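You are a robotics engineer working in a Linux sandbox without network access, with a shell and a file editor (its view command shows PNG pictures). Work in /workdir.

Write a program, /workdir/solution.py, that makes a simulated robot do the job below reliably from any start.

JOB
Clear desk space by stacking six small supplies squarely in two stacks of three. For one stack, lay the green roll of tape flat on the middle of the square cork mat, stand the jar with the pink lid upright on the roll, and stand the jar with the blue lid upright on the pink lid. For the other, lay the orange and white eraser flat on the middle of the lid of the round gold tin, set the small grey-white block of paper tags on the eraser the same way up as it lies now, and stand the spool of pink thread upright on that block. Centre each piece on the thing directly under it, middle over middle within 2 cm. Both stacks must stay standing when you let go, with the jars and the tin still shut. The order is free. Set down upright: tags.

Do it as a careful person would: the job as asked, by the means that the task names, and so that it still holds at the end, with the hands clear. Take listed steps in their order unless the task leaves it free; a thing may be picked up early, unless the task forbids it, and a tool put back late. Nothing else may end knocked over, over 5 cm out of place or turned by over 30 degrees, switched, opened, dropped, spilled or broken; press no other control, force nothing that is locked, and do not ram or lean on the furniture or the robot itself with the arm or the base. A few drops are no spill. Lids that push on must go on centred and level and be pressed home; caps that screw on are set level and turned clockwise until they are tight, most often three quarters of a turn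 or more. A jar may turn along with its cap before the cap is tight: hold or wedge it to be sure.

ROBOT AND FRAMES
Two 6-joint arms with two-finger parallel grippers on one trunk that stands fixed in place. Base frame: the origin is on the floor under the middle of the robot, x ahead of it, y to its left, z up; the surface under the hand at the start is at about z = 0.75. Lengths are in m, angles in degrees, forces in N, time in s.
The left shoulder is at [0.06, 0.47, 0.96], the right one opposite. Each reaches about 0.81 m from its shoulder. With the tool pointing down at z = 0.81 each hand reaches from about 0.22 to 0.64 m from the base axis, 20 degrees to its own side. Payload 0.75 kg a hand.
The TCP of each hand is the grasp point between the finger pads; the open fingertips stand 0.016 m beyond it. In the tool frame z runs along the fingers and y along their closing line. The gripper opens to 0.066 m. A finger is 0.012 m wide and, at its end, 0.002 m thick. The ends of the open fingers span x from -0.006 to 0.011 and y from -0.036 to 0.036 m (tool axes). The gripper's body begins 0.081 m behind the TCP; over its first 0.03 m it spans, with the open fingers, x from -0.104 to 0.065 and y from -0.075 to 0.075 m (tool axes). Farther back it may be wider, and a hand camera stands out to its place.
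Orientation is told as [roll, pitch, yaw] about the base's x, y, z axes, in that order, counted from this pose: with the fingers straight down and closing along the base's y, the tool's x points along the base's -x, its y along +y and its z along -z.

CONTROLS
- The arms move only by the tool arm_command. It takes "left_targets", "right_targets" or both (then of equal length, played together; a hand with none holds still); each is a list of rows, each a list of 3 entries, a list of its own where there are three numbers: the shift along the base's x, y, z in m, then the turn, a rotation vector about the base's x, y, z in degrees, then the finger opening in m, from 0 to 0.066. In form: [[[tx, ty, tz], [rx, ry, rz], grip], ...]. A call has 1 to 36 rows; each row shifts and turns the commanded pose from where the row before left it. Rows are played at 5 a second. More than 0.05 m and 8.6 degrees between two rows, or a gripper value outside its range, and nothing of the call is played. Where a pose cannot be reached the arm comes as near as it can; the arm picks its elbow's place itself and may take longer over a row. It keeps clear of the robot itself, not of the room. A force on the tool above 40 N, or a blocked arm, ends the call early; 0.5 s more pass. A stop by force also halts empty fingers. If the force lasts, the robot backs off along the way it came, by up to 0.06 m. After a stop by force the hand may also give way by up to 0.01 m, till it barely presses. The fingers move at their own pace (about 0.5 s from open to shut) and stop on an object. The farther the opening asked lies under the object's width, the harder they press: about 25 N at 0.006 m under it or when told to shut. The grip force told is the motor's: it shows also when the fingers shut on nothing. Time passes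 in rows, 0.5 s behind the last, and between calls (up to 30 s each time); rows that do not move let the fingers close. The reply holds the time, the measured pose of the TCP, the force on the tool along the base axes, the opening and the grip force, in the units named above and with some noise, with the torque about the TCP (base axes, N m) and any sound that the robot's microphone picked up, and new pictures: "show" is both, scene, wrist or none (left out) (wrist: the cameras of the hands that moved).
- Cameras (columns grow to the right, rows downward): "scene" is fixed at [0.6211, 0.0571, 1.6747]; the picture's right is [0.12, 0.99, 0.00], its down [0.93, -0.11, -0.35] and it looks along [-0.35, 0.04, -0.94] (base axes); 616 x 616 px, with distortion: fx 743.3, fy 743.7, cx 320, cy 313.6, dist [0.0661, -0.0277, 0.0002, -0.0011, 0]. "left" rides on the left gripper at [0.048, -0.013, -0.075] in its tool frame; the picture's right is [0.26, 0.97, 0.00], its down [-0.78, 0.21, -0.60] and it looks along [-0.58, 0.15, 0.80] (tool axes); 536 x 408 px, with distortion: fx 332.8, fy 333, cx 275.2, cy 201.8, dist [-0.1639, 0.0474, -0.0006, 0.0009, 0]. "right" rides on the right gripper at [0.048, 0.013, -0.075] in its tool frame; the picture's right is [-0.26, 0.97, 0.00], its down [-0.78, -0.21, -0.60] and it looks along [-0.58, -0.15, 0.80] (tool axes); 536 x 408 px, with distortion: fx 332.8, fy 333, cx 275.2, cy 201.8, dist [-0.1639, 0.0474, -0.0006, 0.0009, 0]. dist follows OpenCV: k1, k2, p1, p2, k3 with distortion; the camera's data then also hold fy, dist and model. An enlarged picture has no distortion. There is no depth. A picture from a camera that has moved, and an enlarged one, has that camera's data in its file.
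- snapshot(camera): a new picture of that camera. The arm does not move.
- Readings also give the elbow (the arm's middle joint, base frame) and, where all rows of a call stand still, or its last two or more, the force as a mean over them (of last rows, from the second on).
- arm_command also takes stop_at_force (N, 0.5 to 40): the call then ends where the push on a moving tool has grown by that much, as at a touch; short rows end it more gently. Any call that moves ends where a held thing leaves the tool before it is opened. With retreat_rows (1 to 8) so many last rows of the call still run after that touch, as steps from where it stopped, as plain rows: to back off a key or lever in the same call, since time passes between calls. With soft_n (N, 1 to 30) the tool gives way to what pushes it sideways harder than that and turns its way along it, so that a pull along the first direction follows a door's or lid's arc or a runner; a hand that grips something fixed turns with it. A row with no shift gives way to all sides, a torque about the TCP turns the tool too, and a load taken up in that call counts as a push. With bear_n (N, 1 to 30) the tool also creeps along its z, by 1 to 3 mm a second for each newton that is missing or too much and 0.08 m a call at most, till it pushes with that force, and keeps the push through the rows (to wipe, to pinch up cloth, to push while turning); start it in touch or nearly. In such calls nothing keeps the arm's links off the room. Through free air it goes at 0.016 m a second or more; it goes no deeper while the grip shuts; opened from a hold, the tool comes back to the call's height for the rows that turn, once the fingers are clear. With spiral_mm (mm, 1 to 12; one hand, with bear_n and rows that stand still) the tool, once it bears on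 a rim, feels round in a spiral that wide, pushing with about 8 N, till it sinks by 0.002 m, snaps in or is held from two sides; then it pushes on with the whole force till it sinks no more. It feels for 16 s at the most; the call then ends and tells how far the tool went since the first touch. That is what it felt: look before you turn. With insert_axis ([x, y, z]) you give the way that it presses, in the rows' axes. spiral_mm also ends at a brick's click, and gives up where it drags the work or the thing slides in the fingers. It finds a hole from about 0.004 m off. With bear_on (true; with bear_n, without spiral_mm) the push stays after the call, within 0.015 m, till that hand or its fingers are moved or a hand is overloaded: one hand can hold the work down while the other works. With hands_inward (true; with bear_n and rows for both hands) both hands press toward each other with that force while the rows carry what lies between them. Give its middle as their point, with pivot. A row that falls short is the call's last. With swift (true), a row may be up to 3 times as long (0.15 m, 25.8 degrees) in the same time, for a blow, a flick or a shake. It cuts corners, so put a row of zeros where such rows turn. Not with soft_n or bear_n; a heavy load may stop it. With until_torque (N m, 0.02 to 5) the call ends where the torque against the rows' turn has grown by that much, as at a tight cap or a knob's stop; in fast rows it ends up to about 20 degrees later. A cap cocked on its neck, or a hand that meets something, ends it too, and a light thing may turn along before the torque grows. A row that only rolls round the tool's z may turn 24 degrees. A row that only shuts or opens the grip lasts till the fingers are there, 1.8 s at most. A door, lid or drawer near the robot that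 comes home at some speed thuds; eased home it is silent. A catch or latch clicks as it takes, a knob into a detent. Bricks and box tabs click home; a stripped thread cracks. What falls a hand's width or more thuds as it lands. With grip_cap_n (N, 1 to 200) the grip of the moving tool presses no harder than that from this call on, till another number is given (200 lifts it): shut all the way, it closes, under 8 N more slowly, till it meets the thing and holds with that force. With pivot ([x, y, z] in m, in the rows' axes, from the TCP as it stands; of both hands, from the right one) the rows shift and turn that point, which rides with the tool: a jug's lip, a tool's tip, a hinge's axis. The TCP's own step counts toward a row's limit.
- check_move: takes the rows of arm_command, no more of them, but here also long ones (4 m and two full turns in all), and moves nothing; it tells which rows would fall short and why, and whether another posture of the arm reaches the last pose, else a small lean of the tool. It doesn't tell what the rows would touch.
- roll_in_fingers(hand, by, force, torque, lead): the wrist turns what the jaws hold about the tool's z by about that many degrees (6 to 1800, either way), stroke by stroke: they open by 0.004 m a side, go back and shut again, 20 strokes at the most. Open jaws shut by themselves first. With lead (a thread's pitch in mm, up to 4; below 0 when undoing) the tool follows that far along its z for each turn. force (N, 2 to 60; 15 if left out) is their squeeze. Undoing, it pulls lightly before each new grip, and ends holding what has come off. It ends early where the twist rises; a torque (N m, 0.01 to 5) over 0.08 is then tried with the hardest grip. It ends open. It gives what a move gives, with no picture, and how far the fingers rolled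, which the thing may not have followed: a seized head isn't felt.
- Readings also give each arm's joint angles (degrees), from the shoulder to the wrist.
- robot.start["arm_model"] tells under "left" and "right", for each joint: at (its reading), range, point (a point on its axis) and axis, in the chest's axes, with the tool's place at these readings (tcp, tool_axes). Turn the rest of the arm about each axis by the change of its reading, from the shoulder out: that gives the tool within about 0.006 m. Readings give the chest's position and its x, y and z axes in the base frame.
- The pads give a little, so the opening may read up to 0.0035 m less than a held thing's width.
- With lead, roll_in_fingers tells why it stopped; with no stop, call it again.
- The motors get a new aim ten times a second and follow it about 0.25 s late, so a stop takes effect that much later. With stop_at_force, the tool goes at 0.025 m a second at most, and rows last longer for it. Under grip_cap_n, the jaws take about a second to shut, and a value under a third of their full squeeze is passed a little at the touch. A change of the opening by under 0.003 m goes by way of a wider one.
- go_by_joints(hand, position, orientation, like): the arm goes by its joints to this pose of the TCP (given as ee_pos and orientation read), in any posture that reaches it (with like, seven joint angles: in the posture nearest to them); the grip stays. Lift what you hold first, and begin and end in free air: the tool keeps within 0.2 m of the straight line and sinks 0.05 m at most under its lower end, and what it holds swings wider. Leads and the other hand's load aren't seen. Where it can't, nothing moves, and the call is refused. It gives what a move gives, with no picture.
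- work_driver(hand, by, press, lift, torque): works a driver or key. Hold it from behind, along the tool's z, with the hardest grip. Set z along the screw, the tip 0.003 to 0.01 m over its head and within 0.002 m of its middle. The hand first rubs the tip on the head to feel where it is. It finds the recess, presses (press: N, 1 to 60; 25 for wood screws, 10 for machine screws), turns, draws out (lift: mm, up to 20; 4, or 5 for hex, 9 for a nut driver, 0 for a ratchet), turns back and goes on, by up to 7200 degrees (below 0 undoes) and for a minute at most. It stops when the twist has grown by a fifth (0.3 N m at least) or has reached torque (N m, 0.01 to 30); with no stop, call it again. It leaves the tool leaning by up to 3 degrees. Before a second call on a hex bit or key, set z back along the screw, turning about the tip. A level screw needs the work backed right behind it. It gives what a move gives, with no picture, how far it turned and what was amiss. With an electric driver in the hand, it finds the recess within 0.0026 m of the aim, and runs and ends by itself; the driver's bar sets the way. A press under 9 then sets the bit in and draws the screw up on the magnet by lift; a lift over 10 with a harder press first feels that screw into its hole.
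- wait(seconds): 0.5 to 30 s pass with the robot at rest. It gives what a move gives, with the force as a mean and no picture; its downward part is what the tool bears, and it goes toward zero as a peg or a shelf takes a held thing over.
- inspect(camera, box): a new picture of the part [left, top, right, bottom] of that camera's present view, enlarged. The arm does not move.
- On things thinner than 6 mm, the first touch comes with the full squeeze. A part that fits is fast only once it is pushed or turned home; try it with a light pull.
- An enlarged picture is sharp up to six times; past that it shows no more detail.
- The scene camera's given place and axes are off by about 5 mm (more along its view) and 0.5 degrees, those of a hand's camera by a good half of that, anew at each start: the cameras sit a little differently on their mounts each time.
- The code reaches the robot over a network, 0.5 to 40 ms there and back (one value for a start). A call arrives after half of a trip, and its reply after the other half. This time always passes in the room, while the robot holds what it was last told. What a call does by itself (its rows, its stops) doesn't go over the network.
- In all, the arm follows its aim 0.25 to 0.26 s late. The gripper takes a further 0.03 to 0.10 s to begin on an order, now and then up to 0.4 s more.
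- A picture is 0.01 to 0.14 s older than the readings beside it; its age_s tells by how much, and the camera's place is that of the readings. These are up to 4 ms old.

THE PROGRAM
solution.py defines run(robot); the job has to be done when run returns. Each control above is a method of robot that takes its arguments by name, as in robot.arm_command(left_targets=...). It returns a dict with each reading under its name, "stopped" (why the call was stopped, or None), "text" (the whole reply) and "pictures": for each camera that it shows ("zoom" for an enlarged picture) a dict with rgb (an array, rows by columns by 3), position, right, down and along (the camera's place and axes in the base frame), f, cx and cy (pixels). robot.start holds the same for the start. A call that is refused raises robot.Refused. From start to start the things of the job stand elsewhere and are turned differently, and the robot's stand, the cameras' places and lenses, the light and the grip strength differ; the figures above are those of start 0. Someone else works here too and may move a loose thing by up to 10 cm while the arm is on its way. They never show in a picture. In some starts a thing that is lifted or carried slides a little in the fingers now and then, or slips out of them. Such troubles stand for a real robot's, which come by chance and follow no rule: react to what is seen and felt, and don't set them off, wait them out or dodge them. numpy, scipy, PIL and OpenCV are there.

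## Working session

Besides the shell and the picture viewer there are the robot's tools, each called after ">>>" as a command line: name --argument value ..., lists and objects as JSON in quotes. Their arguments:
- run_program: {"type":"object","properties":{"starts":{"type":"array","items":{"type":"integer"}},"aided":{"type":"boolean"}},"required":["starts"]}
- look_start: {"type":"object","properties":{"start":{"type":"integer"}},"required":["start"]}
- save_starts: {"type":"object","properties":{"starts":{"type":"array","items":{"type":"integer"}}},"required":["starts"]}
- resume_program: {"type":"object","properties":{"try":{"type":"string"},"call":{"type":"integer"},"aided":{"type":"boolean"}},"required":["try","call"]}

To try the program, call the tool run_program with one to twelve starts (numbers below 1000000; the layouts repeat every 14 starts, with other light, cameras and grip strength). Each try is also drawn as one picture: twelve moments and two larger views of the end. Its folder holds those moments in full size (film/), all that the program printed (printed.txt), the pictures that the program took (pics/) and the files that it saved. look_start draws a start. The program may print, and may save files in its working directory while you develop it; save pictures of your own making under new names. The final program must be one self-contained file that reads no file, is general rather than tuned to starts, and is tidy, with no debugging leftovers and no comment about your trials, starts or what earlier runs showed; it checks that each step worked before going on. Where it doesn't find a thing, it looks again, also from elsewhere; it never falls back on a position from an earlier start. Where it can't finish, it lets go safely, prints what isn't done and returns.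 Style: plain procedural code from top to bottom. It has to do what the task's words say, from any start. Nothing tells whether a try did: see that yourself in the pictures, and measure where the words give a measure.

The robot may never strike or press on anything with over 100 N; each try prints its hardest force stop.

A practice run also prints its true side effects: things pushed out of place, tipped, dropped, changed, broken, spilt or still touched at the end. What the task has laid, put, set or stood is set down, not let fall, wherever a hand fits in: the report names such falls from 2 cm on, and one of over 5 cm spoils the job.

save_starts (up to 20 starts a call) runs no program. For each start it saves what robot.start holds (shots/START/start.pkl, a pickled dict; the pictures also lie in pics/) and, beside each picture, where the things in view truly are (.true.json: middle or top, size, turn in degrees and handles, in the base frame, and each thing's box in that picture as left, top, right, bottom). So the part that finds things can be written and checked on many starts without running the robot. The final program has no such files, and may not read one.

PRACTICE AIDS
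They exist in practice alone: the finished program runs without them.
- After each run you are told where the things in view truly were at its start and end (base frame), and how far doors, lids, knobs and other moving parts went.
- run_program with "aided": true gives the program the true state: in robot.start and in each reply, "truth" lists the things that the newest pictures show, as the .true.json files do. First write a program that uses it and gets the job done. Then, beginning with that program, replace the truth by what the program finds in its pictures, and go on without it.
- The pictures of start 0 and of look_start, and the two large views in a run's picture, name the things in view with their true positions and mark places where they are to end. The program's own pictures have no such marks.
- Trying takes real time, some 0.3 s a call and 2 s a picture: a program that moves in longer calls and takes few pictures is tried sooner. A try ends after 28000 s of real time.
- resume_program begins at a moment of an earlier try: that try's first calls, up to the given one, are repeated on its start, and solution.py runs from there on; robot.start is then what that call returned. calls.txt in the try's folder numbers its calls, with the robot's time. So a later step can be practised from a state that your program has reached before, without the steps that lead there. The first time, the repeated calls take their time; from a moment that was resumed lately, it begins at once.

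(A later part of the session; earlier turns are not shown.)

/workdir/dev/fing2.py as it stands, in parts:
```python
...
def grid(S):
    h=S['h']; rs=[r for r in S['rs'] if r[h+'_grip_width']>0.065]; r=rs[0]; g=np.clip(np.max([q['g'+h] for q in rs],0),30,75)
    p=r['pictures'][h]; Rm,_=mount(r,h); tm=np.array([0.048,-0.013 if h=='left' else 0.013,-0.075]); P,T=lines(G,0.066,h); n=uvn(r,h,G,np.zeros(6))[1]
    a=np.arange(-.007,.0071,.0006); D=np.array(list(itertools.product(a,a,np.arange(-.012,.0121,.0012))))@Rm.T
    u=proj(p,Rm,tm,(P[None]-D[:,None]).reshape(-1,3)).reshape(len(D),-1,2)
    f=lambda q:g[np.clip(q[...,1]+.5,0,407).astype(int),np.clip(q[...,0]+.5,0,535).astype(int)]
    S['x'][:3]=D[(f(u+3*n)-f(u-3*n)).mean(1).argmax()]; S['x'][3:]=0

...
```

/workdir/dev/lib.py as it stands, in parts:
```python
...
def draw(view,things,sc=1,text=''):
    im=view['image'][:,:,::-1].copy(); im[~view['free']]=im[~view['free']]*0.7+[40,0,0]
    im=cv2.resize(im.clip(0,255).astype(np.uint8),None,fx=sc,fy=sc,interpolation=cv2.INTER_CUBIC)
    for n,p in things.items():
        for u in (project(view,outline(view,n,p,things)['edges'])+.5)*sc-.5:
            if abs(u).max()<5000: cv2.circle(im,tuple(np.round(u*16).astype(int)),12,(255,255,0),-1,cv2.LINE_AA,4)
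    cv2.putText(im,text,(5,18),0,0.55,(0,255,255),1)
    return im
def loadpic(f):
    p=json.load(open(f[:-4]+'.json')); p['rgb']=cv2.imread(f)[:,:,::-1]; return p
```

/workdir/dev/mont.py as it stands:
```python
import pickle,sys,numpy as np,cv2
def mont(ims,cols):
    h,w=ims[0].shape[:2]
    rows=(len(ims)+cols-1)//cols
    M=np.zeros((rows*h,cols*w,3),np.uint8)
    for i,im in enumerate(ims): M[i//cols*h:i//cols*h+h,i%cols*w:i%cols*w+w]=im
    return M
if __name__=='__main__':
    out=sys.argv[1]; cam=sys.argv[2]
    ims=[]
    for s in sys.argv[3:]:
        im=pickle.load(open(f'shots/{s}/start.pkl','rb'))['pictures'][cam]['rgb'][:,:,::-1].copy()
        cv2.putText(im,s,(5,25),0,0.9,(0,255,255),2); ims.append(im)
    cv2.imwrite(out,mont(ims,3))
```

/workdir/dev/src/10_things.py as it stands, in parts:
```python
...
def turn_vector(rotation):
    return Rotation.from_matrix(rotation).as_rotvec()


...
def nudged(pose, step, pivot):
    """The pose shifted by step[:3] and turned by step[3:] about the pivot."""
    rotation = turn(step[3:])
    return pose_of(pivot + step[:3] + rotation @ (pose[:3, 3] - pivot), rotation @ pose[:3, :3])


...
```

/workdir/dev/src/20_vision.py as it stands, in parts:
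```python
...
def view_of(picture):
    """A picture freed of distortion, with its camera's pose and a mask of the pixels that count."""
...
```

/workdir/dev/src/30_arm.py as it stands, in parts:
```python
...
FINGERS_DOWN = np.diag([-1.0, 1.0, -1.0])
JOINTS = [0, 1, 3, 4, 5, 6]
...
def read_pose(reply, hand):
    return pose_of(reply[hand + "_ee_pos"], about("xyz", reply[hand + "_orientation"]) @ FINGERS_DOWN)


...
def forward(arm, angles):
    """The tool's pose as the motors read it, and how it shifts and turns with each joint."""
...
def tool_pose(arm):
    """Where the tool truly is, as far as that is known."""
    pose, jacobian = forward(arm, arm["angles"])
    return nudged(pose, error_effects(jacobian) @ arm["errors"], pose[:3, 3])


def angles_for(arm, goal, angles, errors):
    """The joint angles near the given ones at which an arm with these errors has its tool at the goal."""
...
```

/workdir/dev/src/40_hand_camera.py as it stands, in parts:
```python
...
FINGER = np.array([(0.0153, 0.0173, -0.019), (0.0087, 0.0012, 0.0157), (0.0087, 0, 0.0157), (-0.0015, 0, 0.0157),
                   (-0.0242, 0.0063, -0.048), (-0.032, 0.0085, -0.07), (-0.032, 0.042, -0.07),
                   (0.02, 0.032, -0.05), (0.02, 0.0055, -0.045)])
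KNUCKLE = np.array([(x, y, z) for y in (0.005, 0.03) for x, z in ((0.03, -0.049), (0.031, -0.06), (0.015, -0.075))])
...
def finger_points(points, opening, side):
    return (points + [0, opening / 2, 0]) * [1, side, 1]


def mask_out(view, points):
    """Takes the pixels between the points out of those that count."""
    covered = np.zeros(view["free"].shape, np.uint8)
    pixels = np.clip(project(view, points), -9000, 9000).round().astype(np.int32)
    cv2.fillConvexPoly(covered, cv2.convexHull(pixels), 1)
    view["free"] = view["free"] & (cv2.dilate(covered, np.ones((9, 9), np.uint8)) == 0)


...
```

```bash
cd /workdir/dev; cat > see.py <<'E'
# see.py run cols scale calls...   (prefix r: raw, no overlay)
from lib import *
run=glob.glob('/workdir/runs/'+sys.argv[1])[0]; R=pickle.load(open(run+'/rec.pkl','rb')); cols=int(sys.argv[2]); sc=float(sys.argv[3]); ims=[]
for a in sys.argv[4:]:
    n=int(a.lstrip('r')); f=glob.glob(f'{run}/pics/{n:03d}_*.png')[0]; v=view_of(loadpic(f)); T={}
    for r in R:
        if r[1]==n and r[0]=='look':
            arm=r[4]; T=dict(r[5]); v['pose']=tool_pose(arm)@arm['mount']
            if arm['held']: T[arm['held']]=tool_pose(arm)@arm['in_hand']
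        if r[1]==n and r[0]=='close': T={**r[4],r[2]:r[5][1]}
    im=draw(v,{} if a[0]=='r' else T,sc,a)
    if 'zoom' not in f and 'scene' not in f: k=int(25*sc); im=im[k:-k,k:-k]
    ims.append(im)
h=max(i.shape[0] for i in ims); w=max(i.shape[1] for i in ims)
cv2.imwrite('a.png',mont([cv2.copyMakeBorder(i,0,h-i.shape[0],0,w-i.shape[1],0) for i in ims],cols))
E
cat > tr.sh <<'E'
#!/bin/bash
# tr.sh run from to [grep -v pattern]
awk -v a=$2 -v b=$3 '$1>=a && $1<=b' /workdir/runs/$1/trace.txt | grep -v "${4:-ZZZZ}" | tr -s ' ' | sed 's/\[ /[/g; s/ \]/]/g; s/\. / /g; s/\.\]/]/g; s/-0\([] ]\)/0\1/g' | cut -c1-230
E
chmod +x tr.sh; ./tr.sh 005_start9 110 216 ' mv '; python3 see.py 005_start9 3 0.85 33 58 60 86 91 100
```

```text
110 146.1 LOOK r corr [1.6 2.2 0][-0.4 -0.2 -0.2] tags:1.00[0.3 -0.4] eras:0.81[0.1 0.2] tin:0.77[-0.3 0.1] 0.6s
112 150.3 LOOK r corr [-2.6 1.7 -1.3][-0.5 -0.5 -0.7] blue:0.88[0.8 1.4] pink:0.83[1.3 -0.4] tape:0.88[-0.9 0.1] mat:0.82[-1.8 -1.4] eras:0.60[1 0.9] tin:0.74[0 -0.4] 0.5s
115 154.8 LOOK r corr [0.6 1.3 -0.5][0 0.1 0.2] tape:0.92[0.1 0.7] mat:0.65[-1.1 -0.1] spoo:0.61[1.8 -0.7] eras:0.80[-0.7 -0.2] tin:0.76[-0.1 0.2] 0.5s
118 158.8 LOOK r corr [0.2 0.2 -1.3][0 0 0] spoo:0.85[0.2 -0.1] eras:0.82[-0.1 0] 0.5s
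121 162.4 fingers 0.0 -> 20.9 33.0 [278.7 -140 768.6][0 -0.4 89.5]
122 163.6 pick ok
123 164.3 LOOK r corr [0 0 0][0 0 0] HELD [0.3 -0.1 1.9][0.8 4.2 0.8] 0.5s
126 169.2 LOOK r corr [-0.1 0.2 1.3][0 -0.1 0] tin:0.94[0.1 0] HELD [-0.2 -0.1 0.4][0.5 -0.3 -0.1] 0.5s
128 171.2 LOOK r corr [-0.1 0.1 0.1][0 0 0] tin:0.91[0.2 -0.1] HELD [0 -0.1 0][0.3 -0.1 0] 0.6s
132 174.9 LOOK r corr [0 0 0.1][0 0 0] tin:0.96[-0.1 0] HELD [-0.1 -0.1 0.2][0.1 0.2 0.1] 0.6s
141 182.2 lower_to_touch ok
142 184.3 fingers 25.9 -> 25.7 0.1 [427.6 -168.3 804.6][2 -4.4 60.9]
143 185.2 fingers 42.0 -> 41.8 0.1 [428.1 -168.7 804.5][1.8 -4.4 60.9]
145 187.3 LOOK r corr [-0.1 0.2 -0.3][0.1 0 -0.1] tin:0.88[0.1 -0.2] eras:0.77[-0.1 0.1] 0.5s
145 187.3 place ok
145 187.3 TRANSFER eraser ok [0.5 1.1 33.5]
145 187.3 TRANSFER tags
145 187.3 plan left tags 209.6 [346.1 -262.6 774.7][0 0 -89.9] [425 -173.1 820.2][0 0 -118.8]
145 187.3 plan right tags 3.5 [346.1 -257.7 775.6][0 -10 90.1] [427.3 -168.7 821.1][0 -10 61.2]
149 192.7 LOOK r corr [-1.5 -1 1.6][-0.2 0.2 0.2] tape:0.81[-0.4 0.4] mat:0.94[0.5 -0.2] spoo:0.70[-0.8 0.7] tags:1.00[0 -0.3] tin:0.74[0.4 -0.1] eras:0.49[0.6 0.1] 0.7s
152 196.7 LOOK r corr [0.1 -0.2 0.2][0 0 0] tape:0.87[-0.1 0.3] mat:0.42[0 0.1] tags:0.93[-0.2 -0.2] tin:0.81[0.4 0.4] 0.6s
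156 201.4 fingers 0.0 -> 20.9 32.0 [346.3 -258 775.4][0.4 -9.8 88.9]
157 202.6 pick ok
158 203.3 LOOK r corr [-0.1 -0.1 0.2][0 -0.1 0] tape:0.78[0.1 0.1] mat:0.34[0 0] HELD [-0.9 -0.3 0.1][0.8 -0.5 -0.1] 0.5s
161 208.3 LOOK r corr [1.5 1.3 -2.4][0.1 -0.1 0] tin:0.97[-0.3 -0.6] eras:0.77[0.1 -0.2] HELD [-0.1 0 0.2][-0.8 0.6 -0.3] 0.6s
163 210.6 LOOK r corr [0.3 0.1 0.5][-0.1 0 0] tin:0.94[0.2 0.3] eras:0.75[-0.4 -0.5] HELD [0 0.1 0][-0.3 0.2 0] 0.7s
166 213.7 LOOK r corr [0 -0.1 0.3][-0.1 0 0] tin:0.90[-0.1 -0.1] eras:0.49[0.1 0.3] HELD [-0.1 -0.1 0.2][0 -0.2 0] 0.6s
173 219.4 lower_to_touch ok
174 221.3 fingers 25.9 -> 25.7 0.1 [427.4 -169.8 820.3][0.3 -10.3 60.5]
175 222.7 fingers 42.0 -> 41.8 0.0 [426.9 -169.2 820.2][0.6 -10.4 60.4]
177 224.9 LOOK r corr [0 -0.1 0.3][0 0.2 0] tin:0.93[0 0.2] tags:0.94[-0.2 0.2] 0.5s
177 224.9 place ok
177 224.9 TRANSFER tags ok [-0.4 0.2 12]
177 224.9 TRANSFER spool
177 224.9 plan left spool 104.5 [258.3 59.2 789][0 -20 -60] [426.7 -169.3 858.5][0 -20 -60]
177 224.9 plan right spool 1.6 [258 55.2 788.9][0 -30 75] [424.9 -172.5 858.4][0 -30 45]
181 231.8 LOOK r corr [0.6 -0.4 0.2][-0.1 -0.2 -0.2] mat:0.66[-0.3 0.2] spoo:1.00[0.2 -0.1] 0.4s
183 234.9 LOOK r corr [0.1 0 -0.1][0 -0.1 -0.1] mat:0.61[0.2 0.2] spoo:0.69[-0.2 -0.3] 0.4s
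189 241.1 fingers 0.0 -> 24.3 32.8 [256.6 53.7 788.6][0.2 -29.8 75.1]
190 242.2 pick ok
191 242.9 LOOK r corr [-0.1 0.1 0.1][0 0 0.1] mat:0.57[-0.1 0.7] HELD [0.1 -0.4 -0.1][0.2 -0.8 -0.2] 0.5s
194 249.8 LOOK r corr [-1.6 0.2 -0.8][0.2 -0.1 -1.2] mat:0.65[0 -0.3] tin:0.89[0.5 0.3] ~eras:0.69[0 0] tags:0.80[0.1 0] HELD~ [0 0 0][0 0 0] 0.7s
196 252.4 LOOK r corr [0.7 -0.1 0.3][0 0.1 0.4] mat:0.84[0 0] tags:0.96[-0.6 0] HELD~ [0 0 0][0 0 0] 0.7s
196 252.4 place FAILED
208 261.9 lower_to_touch FAILED
209 263.6 fingers 29.3 -> 29.3 0.0 [427 -170.8 857.7][0.6 -29.4 45.2]
210 265.0 fingers 44.0 -> 44.3 0.0 [426.7 -170.7 857.6][0.7 -29.4 45.2]
211 266.7 TRANSFER spool FAILED [2.9 1.9 23.2]
211 266.7 SURVEY
215 272.8 close_up blue jar 0.90 [447.9 117.4 854][0 0 14.5]
216 272.8 close_up spool 0.89 [430 -168.6 818.7][0.3 0 -34.4]
216 272.8 SURVEY missing []Traceback (most recent call last):
  File "/workdir/dev/see.py", line 5, in <module>
    n=int(a.lstrip('r')); f=glob.glob(f'{run}/pics/{n:03d}_*.png')[0]; v=view_of(loadpic(f)); T={}
                            ~~~~~~~~~~~~~~~~~~~~~~~~~~~~~~~~~~~~~~^^^
IndexError: list index out of range
```

View /workdir/dev/a.png

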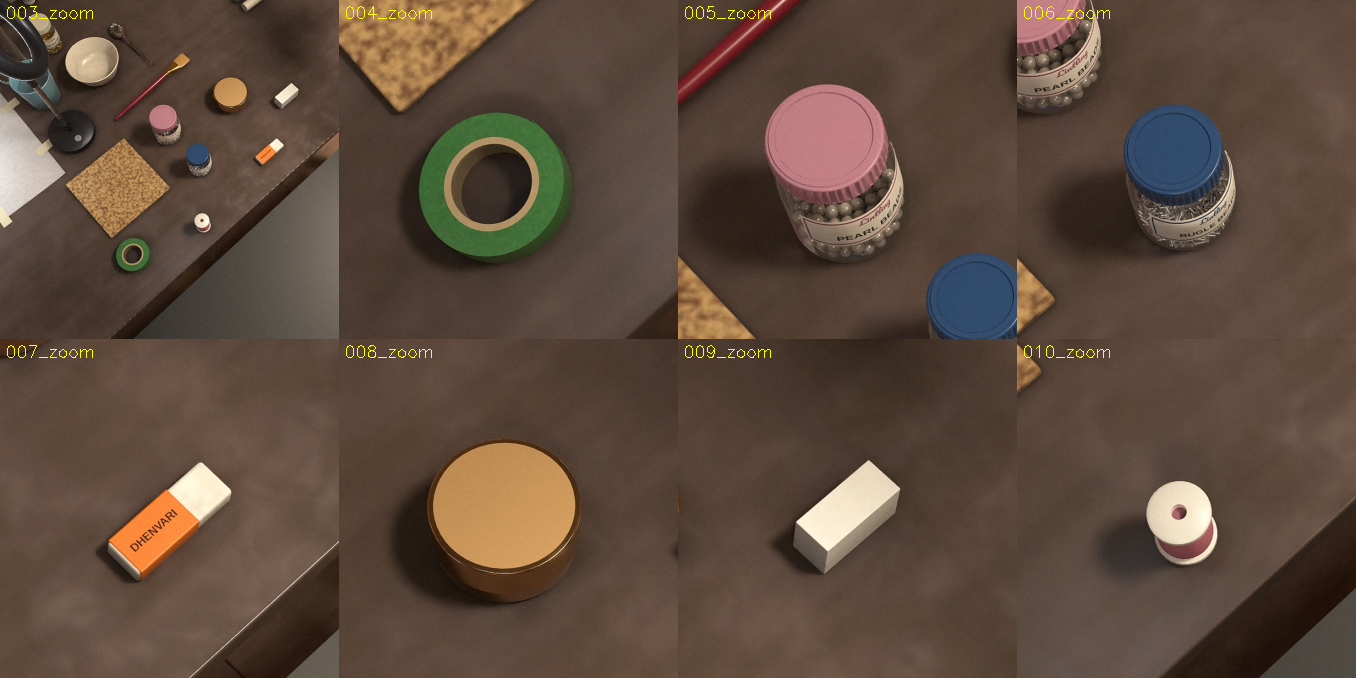

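```bash
cd /workdir/dev; ls ../runs/005_start9/pics/*.png | xargs -n1 basename | tr '\n' ' '; head -8 ../runs/005_start9/calls.txt | cut -c1-150; tail -2 ../runs/005_start9/calls.txt | cut -c1-150
```

```text
000_left.png 000_right.png 000_scene.png 003_left.png 006_right.png 007_scene.png 008_zoom.png 009_zoom.png 010_zoom.png 011_zoom.png 012_zoom.png 013_zoom.png 015_zoom.png 016_zoom.png 019_left.png 021_left.png 025_left.png 029_left.png 036_left.png 039_left.png 041_left.png 043_left.png 053_left.png 057_left.png 061_left.png 071_left.png 074_left.png 076_left.png 078_left.png 089_left.png 092_left.png 095_left.png 102_left.png 105_left.png 107_left.png 111_left.png 121_left.png 124_scene.png 125_zoom.png 126_zoom.png 127_zoom.png 128_zoom.png 129_zoom.png 130_zoom.png 132_right.png 135_right.png 138_right.png 142_right.png 147_right.png 151_right.png 153_right.png 157_right.png 171_right.png 176_right.png 179_right.png 186_right.png 189_right.png 192_right.png 195_right.png 207_right.png 211_right.png 214_right.png 222_right.png 226_right.png 228_right.png 247_scene.png 248_zoom.png 249_zoom.png 1 5.2 s arm_command
2 6.0 s arm_command
3 10.8 s arm_command
4 11.5 s arm_command
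5 12.0 s snapshot
6 12.4 s inspect
7 12.9 s inspect
8 13.3 s inspect
215 272.9 s inspect
216 273.2 s inspect
```

```bash
cd /workdir/dev; cat >> lib.py <<'E'
def load_run(name):
    run=sorted(glob.glob('/workdir/runs/'+name))[-1]; R=pickle.load(open(run+'/rec.pkl','rb'))
    fs=sorted([f for f in glob.glob(run+'/pics/*.png') if '/000_' not in f],key=lambda f:int(f.split('/')[-1].split('_')[0]))
    ns=[r[1] for r in R if r[0]=='call' and (r[2] in ('snapshot','inspect') or r[3].get('show'))]
    if len(fs)!=len(ns): print('pic count mismatch',len(fs),len(ns))
    return R,dict(zip(ns,fs))
E
sed -i "s|^run=glob.*cols=|R,PF=load_run(sys.argv[1]); cols=|; s|f=glob.glob(f'{run}/pics/{n:03d}_\*.png')\[0\]|f=PF[n]|" see.py; python3 see.py 005_start9 3 0.85 33 58 60 86 91 100 123 191 196
```

```text
(no output)
```

View /workdir/dev/a.png

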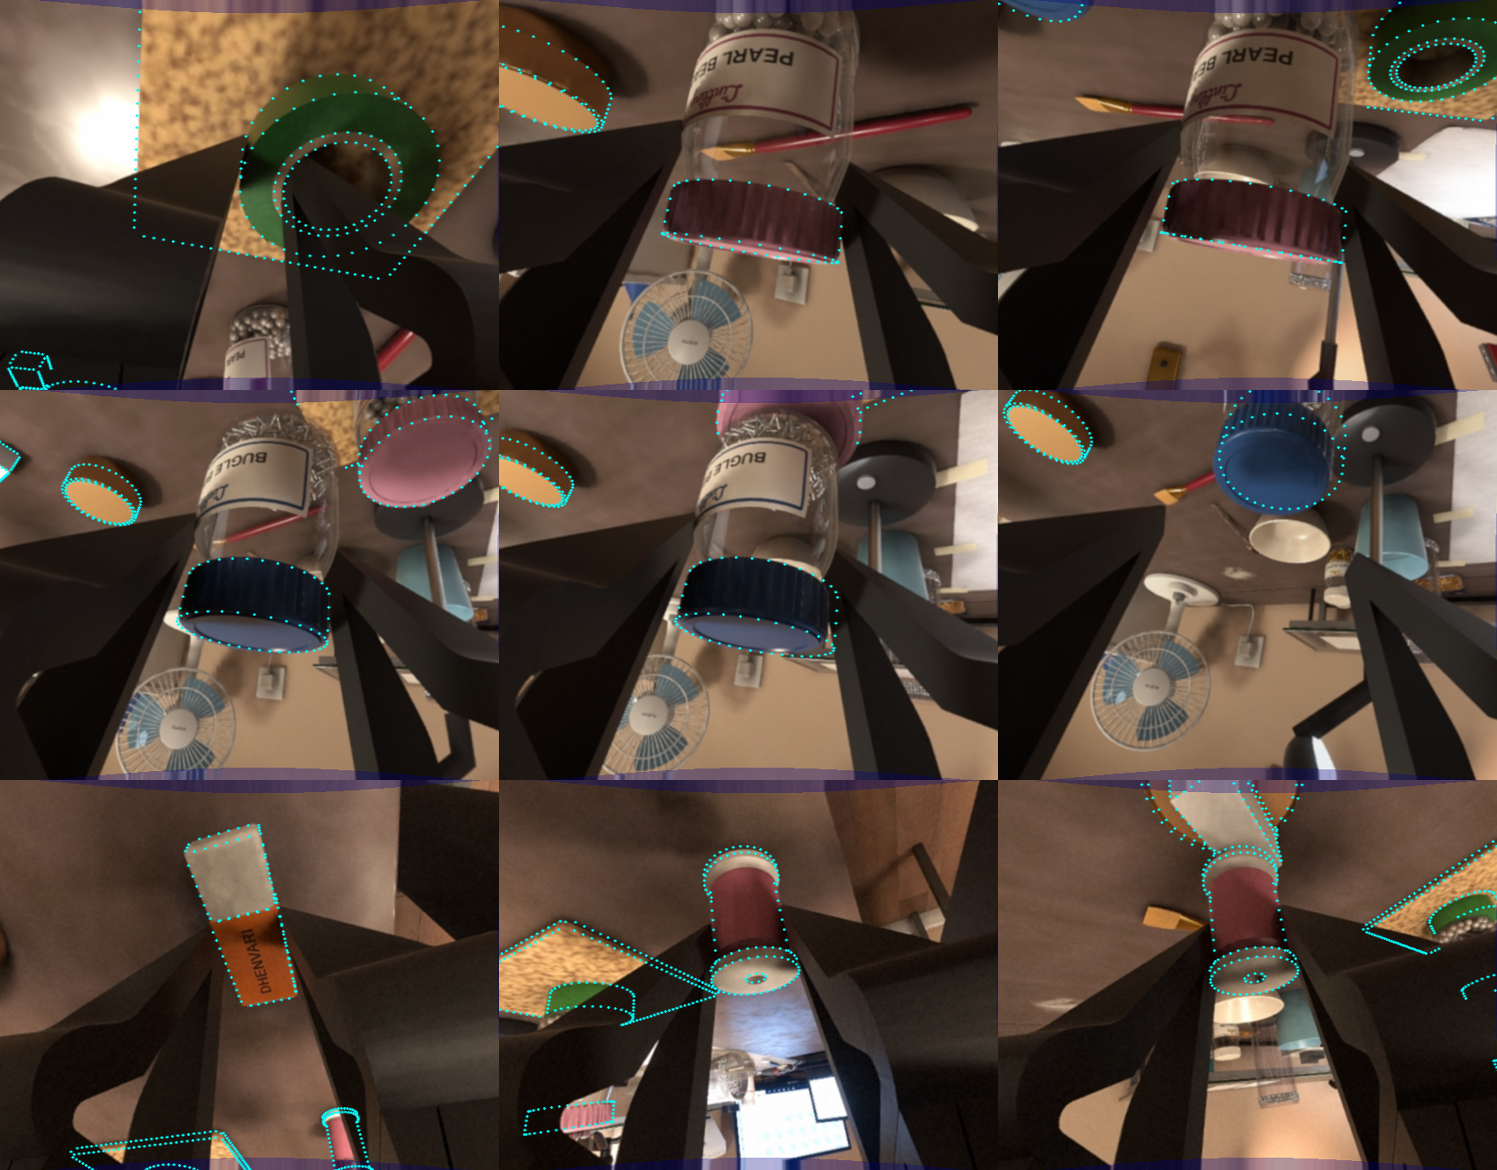

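```bash
cd /workdir/dev; cat > t_mask.py <<'E'
from lib import *
R,PF=load_run(sys.argv[1]); ims=[]
for r in R:
    if r[0]=='look' and str(r[1]) in sys.argv[2:]:
        arm=r[4]; v=view_of(loadpic(PF[r[1]])); v['pose']=arm['mount']; v['image']=255*(v['image']/255)**0.5
        for corners, side in itertools.product((FINGER, KNUCKLE), (-1, 1)): mask_out(v,finger_points(corners,arm['width'],side))
        ims.append(draw(v,{},1,str(r[1])))
cv2.imwrite('a.png',mont(ims,2))
E
python3 t_mask.py 005_start9 33 196 23 123
cat > t_fr.py <<'E'
from lib import *
np.set_printoptions(precision=2,floatmode='fixed',sign=' ')
R,PF=load_run(sys.argv[1]); arms={r[4]['hand']:r[4] for r in R if r[0]=='look'}
for r in R:
    if r[0]=='move' and int(sys.argv[2])<=r[1]<=int(sys.argv[3]):
        _,n,h,b,goal,a,e,ok=r; arm=arms[h]; q=angles_for(arm,goal,e['angles'],b['errors']); J=[1,2,4]; D=np.degrees
        print(n,'want',D(q-b['angles'])[J],'over',D(e['angles']-q)[J],'lag',D(e['lag'])[J],'bias',D(e['lag_bias'])[J],'%.2f'%abs(forward(arm,q)[1][2,1]))
E
python3 t_fr.py 005_start9 18 72
```

```text
18 want [ -5.62  28.21 -24.35] over [-1.17  1.44 -1.18] lag [-0.50 -0.05 -0.46] bias [-0.41  0.07 -0.63] 0.38
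19 want [ 4.83  0.71 -4.62] over [-1.16  0.73 -0.49] lag [ 1.56 -0.21 -0.44] bias [ 0.29 -0.36 -0.34] 0.38
21 want [ 7.15  1.16 -7.43] over [-0.62  0.76 -0.41] lag [ 1.71 -0.67 -0.23] bias [ 0.66 -0.82 -0.10] 0.38
22 want [ 0.62 -0.76  0.41] over [-0.03  0.17 -0.17] lag [ 1.67 -1.54  0.37] bias [ 0.68 -0.92  0.00] 0.38
24 want [-0.02 -0.04  0.05] over [ 0.06 -0.45  0.47] lag [ 1.04 -1.03 -0.14] bias [ 0.68 -0.65 -0.28] 0.38
25 want [ 3.50  0.87 -4.45] over [-0.02  0.22 -0.13] lag [ 1.51 -0.42 -0.45] bias [ 0.70 -0.78 -0.20] 0.38
26 want [ 0.02 -0.22  0.13] over [-0.02  0.16 -0.15] lag [ 1.53 -1.43  0.12] bias [ 0.70 -0.78 -0.20] 0.38
28 want [-2.87 -0.29  3.17] over [ 0.28 -0.31  0.13] lag [-0.81 -1.03 -0.01] bias [ 0.53 -0.60 -0.28] 0.38
30 want [ 10.95 -21.87  11.49] over [ 0.80 -0.95  1.35] lag [ 0.53 -0.20 -1.33] bias [ 0.05 -0.03 -1.09] 0.46
32 want [ 4.98 -9.95  3.76] over [ 0.13  0.34 -0.14] lag [ 0.72 -0.92 -0.65] bias [-0.03 -0.23 -1.01] 0.50
34 want [ 1.11  0.12 -1.51] over [ 0.22 -0.03  0.19] lag [ 0.56  0.01 -1.50] bias [-0.16 -0.23 -1.12] 0.50
36 want [-0.30  0.16 -0.39] over [ 0.29 -0.14  0.27] lag [-2.03  0.32 -1.73] bias [-0.16 -0.23 -1.12] 0.50
37 want [ 0.13  0.20 -0.76] over [-0.15  0.48 -0.64] lag [ 0.21 -0.17 -0.98] bias [-0.16 -0.52 -0.74] 0.50
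38 want [ 0.46 -0.44  0.29] over [ 0.02 -0.50  0.49] lag [ 0.62 -0.56 -0.95] bias [-0.17 -0.22 -1.03] 0.50
39 want [-0.03  0.50 -0.49] over [ 0.04 -0.47  0.30] lag [-0.04  0.70 -1.64] bias [-0.17 -0.22 -1.22] 0.50
42 want [-3.34 -1.32  4.51] over [ 0.18 -0.81  0.51] lag [-2.01  0.04 -1.42] bias [-0.28  0.27 -1.52] 0.50
44 want [-5.39 -4.04  9.43] over [ 0.14 -0.11 -0.37] lag [-2.09 -0.18 -0.85] bias [-0.37  0.33 -1.30] 0.50
45 want [  1.51   1.19 -41.50] over [-0.51  1.22 -2.01] lag [ 0.94 -1.43  0.42] bias [-0.06  0.33 -0.09] 0.63
47 want [ 4.71  1.47 -4.69] over [-0.14  1.63 -1.23] lag [ 0.89 -0.85  0.84] bias [ 0.02 -0.65  0.65] 0.63
48 want [ 0.14 -1.63  1.23] over [ 0.11  0.09  0.53] lag [ 0.77 -1.28  0.42] bias [-0.04 -0.70  0.33] 0.63
49 want [-0.11 -0.09 -0.53] over [ 0.11  0.09 -0.34] lag [-1.50 -1.37  0.37] bias [-0.04 -0.70  0.54] 0.63
51 want [-0.23  0.34 -0.16] over [-0.45  0.31 -0.29] lag [-1.67 -0.57  0.53] bias [ 0.23 -0.88  0.71] 0.63
52 want [ 5.29  0.62 -5.21] over [ 0.02  0.49 -0.41] lag [ 1.01 -1.00  0.82] bias [ 0.22 -0.88  0.95] 0.63
53 want [-0.02 -0.49  0.41] over [ 0.04  0.08  0.53] lag [ 0.48 -1.51  0.72] bias [ 0.22 -0.93  0.64] 0.63
54 want [-0.04 -0.08 -0.53] over [ 0.05 -0.05 -0.35] lag [-0.38 -1.46  0.69] bias [ 0.22 -0.93  0.85] 0.63
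55 want [-0.05  0.05  0.35] over [ 0.01  0.03 -0.10] lag [-1.03 -1.04  1.24] bias [ 0.22 -0.93  0.90] 0.63
57 want [-2.18 -0.22  2.26] over [-0.27  0.15  0.16] lag [-1.63 -1.60  1.04] bias [ 0.38 -0.93  0.81] 0.63
59 want [-12.67  19.00  16.66] over [-0.24 -0.01  0.01] lag [-1.16 -0.46  1.09] bias [ 0.53 -0.92  0.80] 0.53
61 want [-4.64 10.25 -9.41] over [-0.08  0.09 -0.14] lag [-1.09 -0.56  0.64] bias [ 0.58 -0.98  0.88] 0.51
63 want [ 1.99 -0.14 -0.00] over [ 0.29  0.04 -0.15] lag [ 1.09 -1.42  1.02] bias [ 0.40 -0.98  0.88] 0.51
65 want [-0.27 -1.70 -0.45] over [-0.18  0.25 -0.44] lag [-1.00 -1.78  1.03] bias [ 0.51 -1.13  1.15] 0.51
66 want [ 0.32 -0.23  0.37] over [ 0.04 -0.09 -0.09] lag [ 1.22 -1.68  1.53] bias [ 0.49 -1.07  1.20] 0.51
67 want [ 0.25  0.14 -0.06] over [ 0.29 -0.04  0.33] lag [ 1.00 -0.79  0.86] bias [ 0.32 -1.07  1.20] 0.51
68 want [ 0.28  0.13 -0.61] over [-0.30  0.31  0.06] lag [ 1.41 -0.97  0.81] bias [ 0.32 -1.26  1.17] 0.51
69 want [ 0.36 -0.30 -0.09] over [-0.13 -0.30  0.03] lag [ 1.49 -1.48  0.79] bias [ 0.40 -1.08  1.17] 0.51
72 want [-6.95 -1.91  4.58] over [-0.18 -0.71  0.49] lag [-1.11 -0.92  0.98] bias [ 0.51 -0.65  0.87] 0.51
```

View /workdir/dev/a.png

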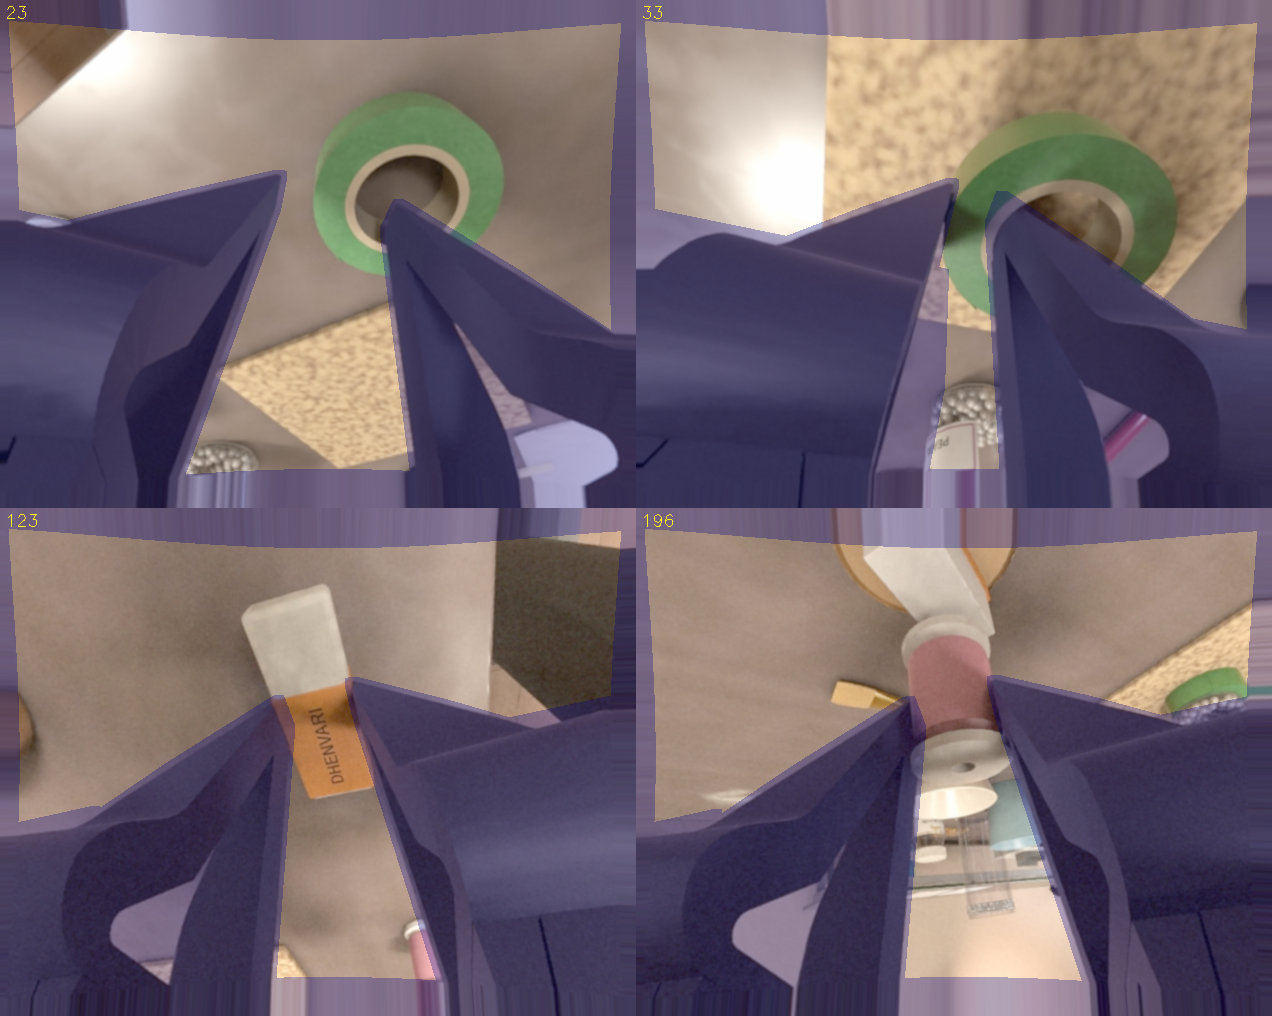

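```bash
cd /workdir/dev; cat > t_fr2.py <<'E'
from lib import *
from scipy.optimize import least_squares
np.set_printoptions(precision=2,floatmode='fixed',sign=' ')
def data(name,h):
    R,PF=load_run(name); arm=[r[4] for r in R if r[0]=='look' and r[4]['hand']==h][0]
    cmd=arm['home']; q=arm['zero']; Z=np.zeros(14); out=[]
    for r in R:
        if r[0]=='call' and h+'_targets' in r[3]:
            if r[4]['stopped']: break
            qs=[]
            for row in r[3][h+'_targets']:
                cmd=nudged(cmd,np.r_[row[0],np.radians(row[1])],cmd[:3,3]); q=angles_for(arm,cmd,q,Z); qs.append(q)
            m=angles_for(arm,read_pose(r[4],h),np.radians(r[4][h+'_joint angles'])[JOINTS],Z); J=forward(arm,m)[1]
            out.append((r[1],np.array(qs),m,J,cmd,np.r_[r[4][h+'_contact_force'],r[4][h+'_ft_torque']]))
    return arm,out
if __name__=='__main__':
  for h in ('left','right'):
    arm,D=data(sys.argv[1],h)
    print(h,'start',arm['home'][:3,3]*1000,Rotation.from_matrix(arm['home'][:3,:3]@FINGERS_DOWN).as_euler('xyz',degrees=True))
    A=[];b=[]
    for n,qs,m,J,cmd,W in D:
        tau=J.T@W
        A.append(np.c_[np.linalg.solve(J,block_diag(np.eye(3),cmd[:3,:3]@FINGERS_DOWN)),np.diag(tau)]); b.append(qs[-1]-m)
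    A=np.array(A);b=np.array(b); x=np.linalg.lstsq(A.reshape(-1,12),b.ravel(),rcond=None)[0]
    print(' offset',x[:3]*1000,np.degrees(x[3:6]),'deg/Nm',np.degrees(x[6:]),'res',np.degrees((A@x-b).std(0)))
E
python3 t_fr2.py 005_start9; python3 -c "
import pickle
for s in range(12):
    d=pickle.load(open(f'/workdir/shots/{s}/start.pkl','rb')); print(s,d['left_orientation'],d['left_contact_force'],d['right_orientation'],d['right_contact_force'])"
```

```text
left start [  335.50   114.30  1037.80] [ 0.60  0.50 -0.10]
 offset [ 0.73 -0.47 -3.96] [ 1.00  0.31  0.11] deg/Nm [-0.08 -0.37 -0.13 -0.23  0.01 -1.87] res [ 0.16  0.71  0.32  0.40  0.29  0.40]
right start [ 369.10 -196.90 1012.00] [-0.40  0.50  0.10]
 offset [ 0.25  0.27 -3.85] [-0.84  0.60 -0.06] deg/Nm [-0.22 -0.30 -0.11 -0.01  0.02  0.35] res [ 0.16  0.64  0.29  0.39  0.34  0.44]
0 [0.3, 0.5, -0.1] [-0.5, 0.3, -1.2] [-0.6, 0.4, 0.0] [-1.0, -1.6, -1.1]
1 [0.3, 0.6, -0.1] [-0.1, 0.6, -0.4] [-0.6, 0.4, 0.1] [0.2, 0.0, 0.0]
2 [0.4, 0.4, -0.1] [-0.9, -0.2, -0.1] [-0.6, 0.4, -0.1] [-0.4, 1.4, -0.2]
3 [0.3, 0.6, -0.1] [0.5, 0.1, -0.1] [-0.7, 0.4, 0.1] [-0.4, -1.0, -0.3]
4 [0.4, 0.4, -0.1] [0.2, -0.1, -0.1] [-0.4, 0.4, 0.1] [1.0, -0.5, -0.5]
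5 [0.7, 0.4, 0.0] [-1.1, 0.4, 0.7] [-0.5, 0.4, 0.1] [-0.4, -0.5, -0.2]
6 [0.3, 0.6, 0.0] [-0.4, -0.1, 0.5] [-0.5, 0.3, 0.0] [0.2, 0.8, 0.2]
7 [0.4, 0.4, -0.1] [0.3, -0.1, 1.5] [-0.6, 0.2, 0.0] [0.2, 0.9, 0.7]
8 [0.5, 0.4, -0.1] [-0.6, 1.3, -0.6] [-0.7, 0.5, 0.0] [0.1, -0.4, -0.4]
9 [0.6, 0.5, -0.1] [-1.1, 1.3, 0.1] [-0.4, 0.5, 0.1] [0.8, 0.3, 0.5]
10 [0.4, 0.5, -0.1] [-0.7, 0.6, 0.1] [-0.6, 0.5, 0.1] [-0.5, -0.6, 0.3]
11 [0.5, 0.3, -0.1] [0.1, 0.1, -0.5] [-0.7, 0.5, 0.0] [0.2, 0.0, -0.5]
```

```bash
cd /workdir/dev; cat > t_fr3.py <<'E'
from t_fr2 import *
import matplotlib; matplotlib.use('Agg'); import matplotlib.pyplot as plt
fig,ax=plt.subplots(7,2,figsize=(16,12))
for c,h in enumerate(('left','right')):
    arm,D=data(sys.argv[1],h)
    e=turn_vector(arm['home'][:3,:3]@FINGERS_DOWN)
    n=[d[0] for d in D]; L=np.degrees([d[1][-1]-d[2]-np.linalg.solve(d[3],np.r_[0,0,-0.004,d[4][:3,:3]@FINGERS_DOWN@e]) for d in D]); M=np.degrees([d[2] for d in D]); dm=np.diff(M,axis=0,prepend=M[:1])
    for j in range(6):
        ax[j,c].plot(n,L[:,j],'k-',lw=.4); ax[j,c].scatter(n,L[:,j],c=np.where(dm[:,j]>.25,'r',np.where(dm[:,j]<-.25,'b','gray')),s=8+np.minimum(abs(dm[:,j]),20)*3); ax[j,c].grid()
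    ax[6,c].plot(n,M); ax[6,c].grid()
plt.tight_layout(); plt.savefig('a.png',dpi=90)
E
python3 t_fr3.py 005_start9
```

```text
Traceback (most recent call last):
  File "/workdir/dev/t_fr3.py", line 2, in <module>
    import matplotlib; matplotlib.use('Agg'); import matplotlib.pyplot as plt
    ^^^^^^^^^^^^^^^^^
ModuleNotFoundError: No module named 'matplotlib'
```

```bash
cd /workdir/dev; cat > t_fr3.py <<'E'
from t_fr2 import *
im=np.full((7*160,1500,3),255,np.uint8)
for c,h in enumerate(('left','right')):
    arm,D=data(sys.argv[1],h)
    e=turn_vector(arm['home'][:3,:3]@FINGERS_DOWN)
    L=np.degrees([d[1][-1]-d[2]+np.linalg.solve(d[3],np.r_[0,0,-0.004,d[4][:3,:3]@FINGERS_DOWN@e])*float(sys.argv[2]) for d in D]); M=np.degrees([d[2] for d in D]); dm=np.diff(M,axis=0,prepend=M[:1])
    X=(c*750+10+np.arange(len(D))*730/len(D)).astype(int)
    for j in range(6):
        for g in (-1,0,1): cv2.line(im,(0,j*160+80-g*35),(1500,j*160+80-g*35),(200,200,200) if g else (90,90,90))
        for i in range(len(D)):
            cv2.circle(im,(X[i],int(j*160+80-L[i,j]*35)),int(2+min(abs(dm[i,j]),20)/7),(0,0,255) if dm[i,j]>.25 else (255,0,0) if dm[i,j]<-.25 else (150,150,150),-1)
        cv2.polylines(im,[np.c_[X,(6*160+100-M[:,j]*0.8)].astype(np.int32)],False,[(0,0,0),(255,0,0),(0,160,0),(0,0,255),(200,0,200),(0,170,220)][j])
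cv2.imwrite('a.png',im)
E
python3 t_fr3.py 005_start9 0
```

```text
(no output)
```

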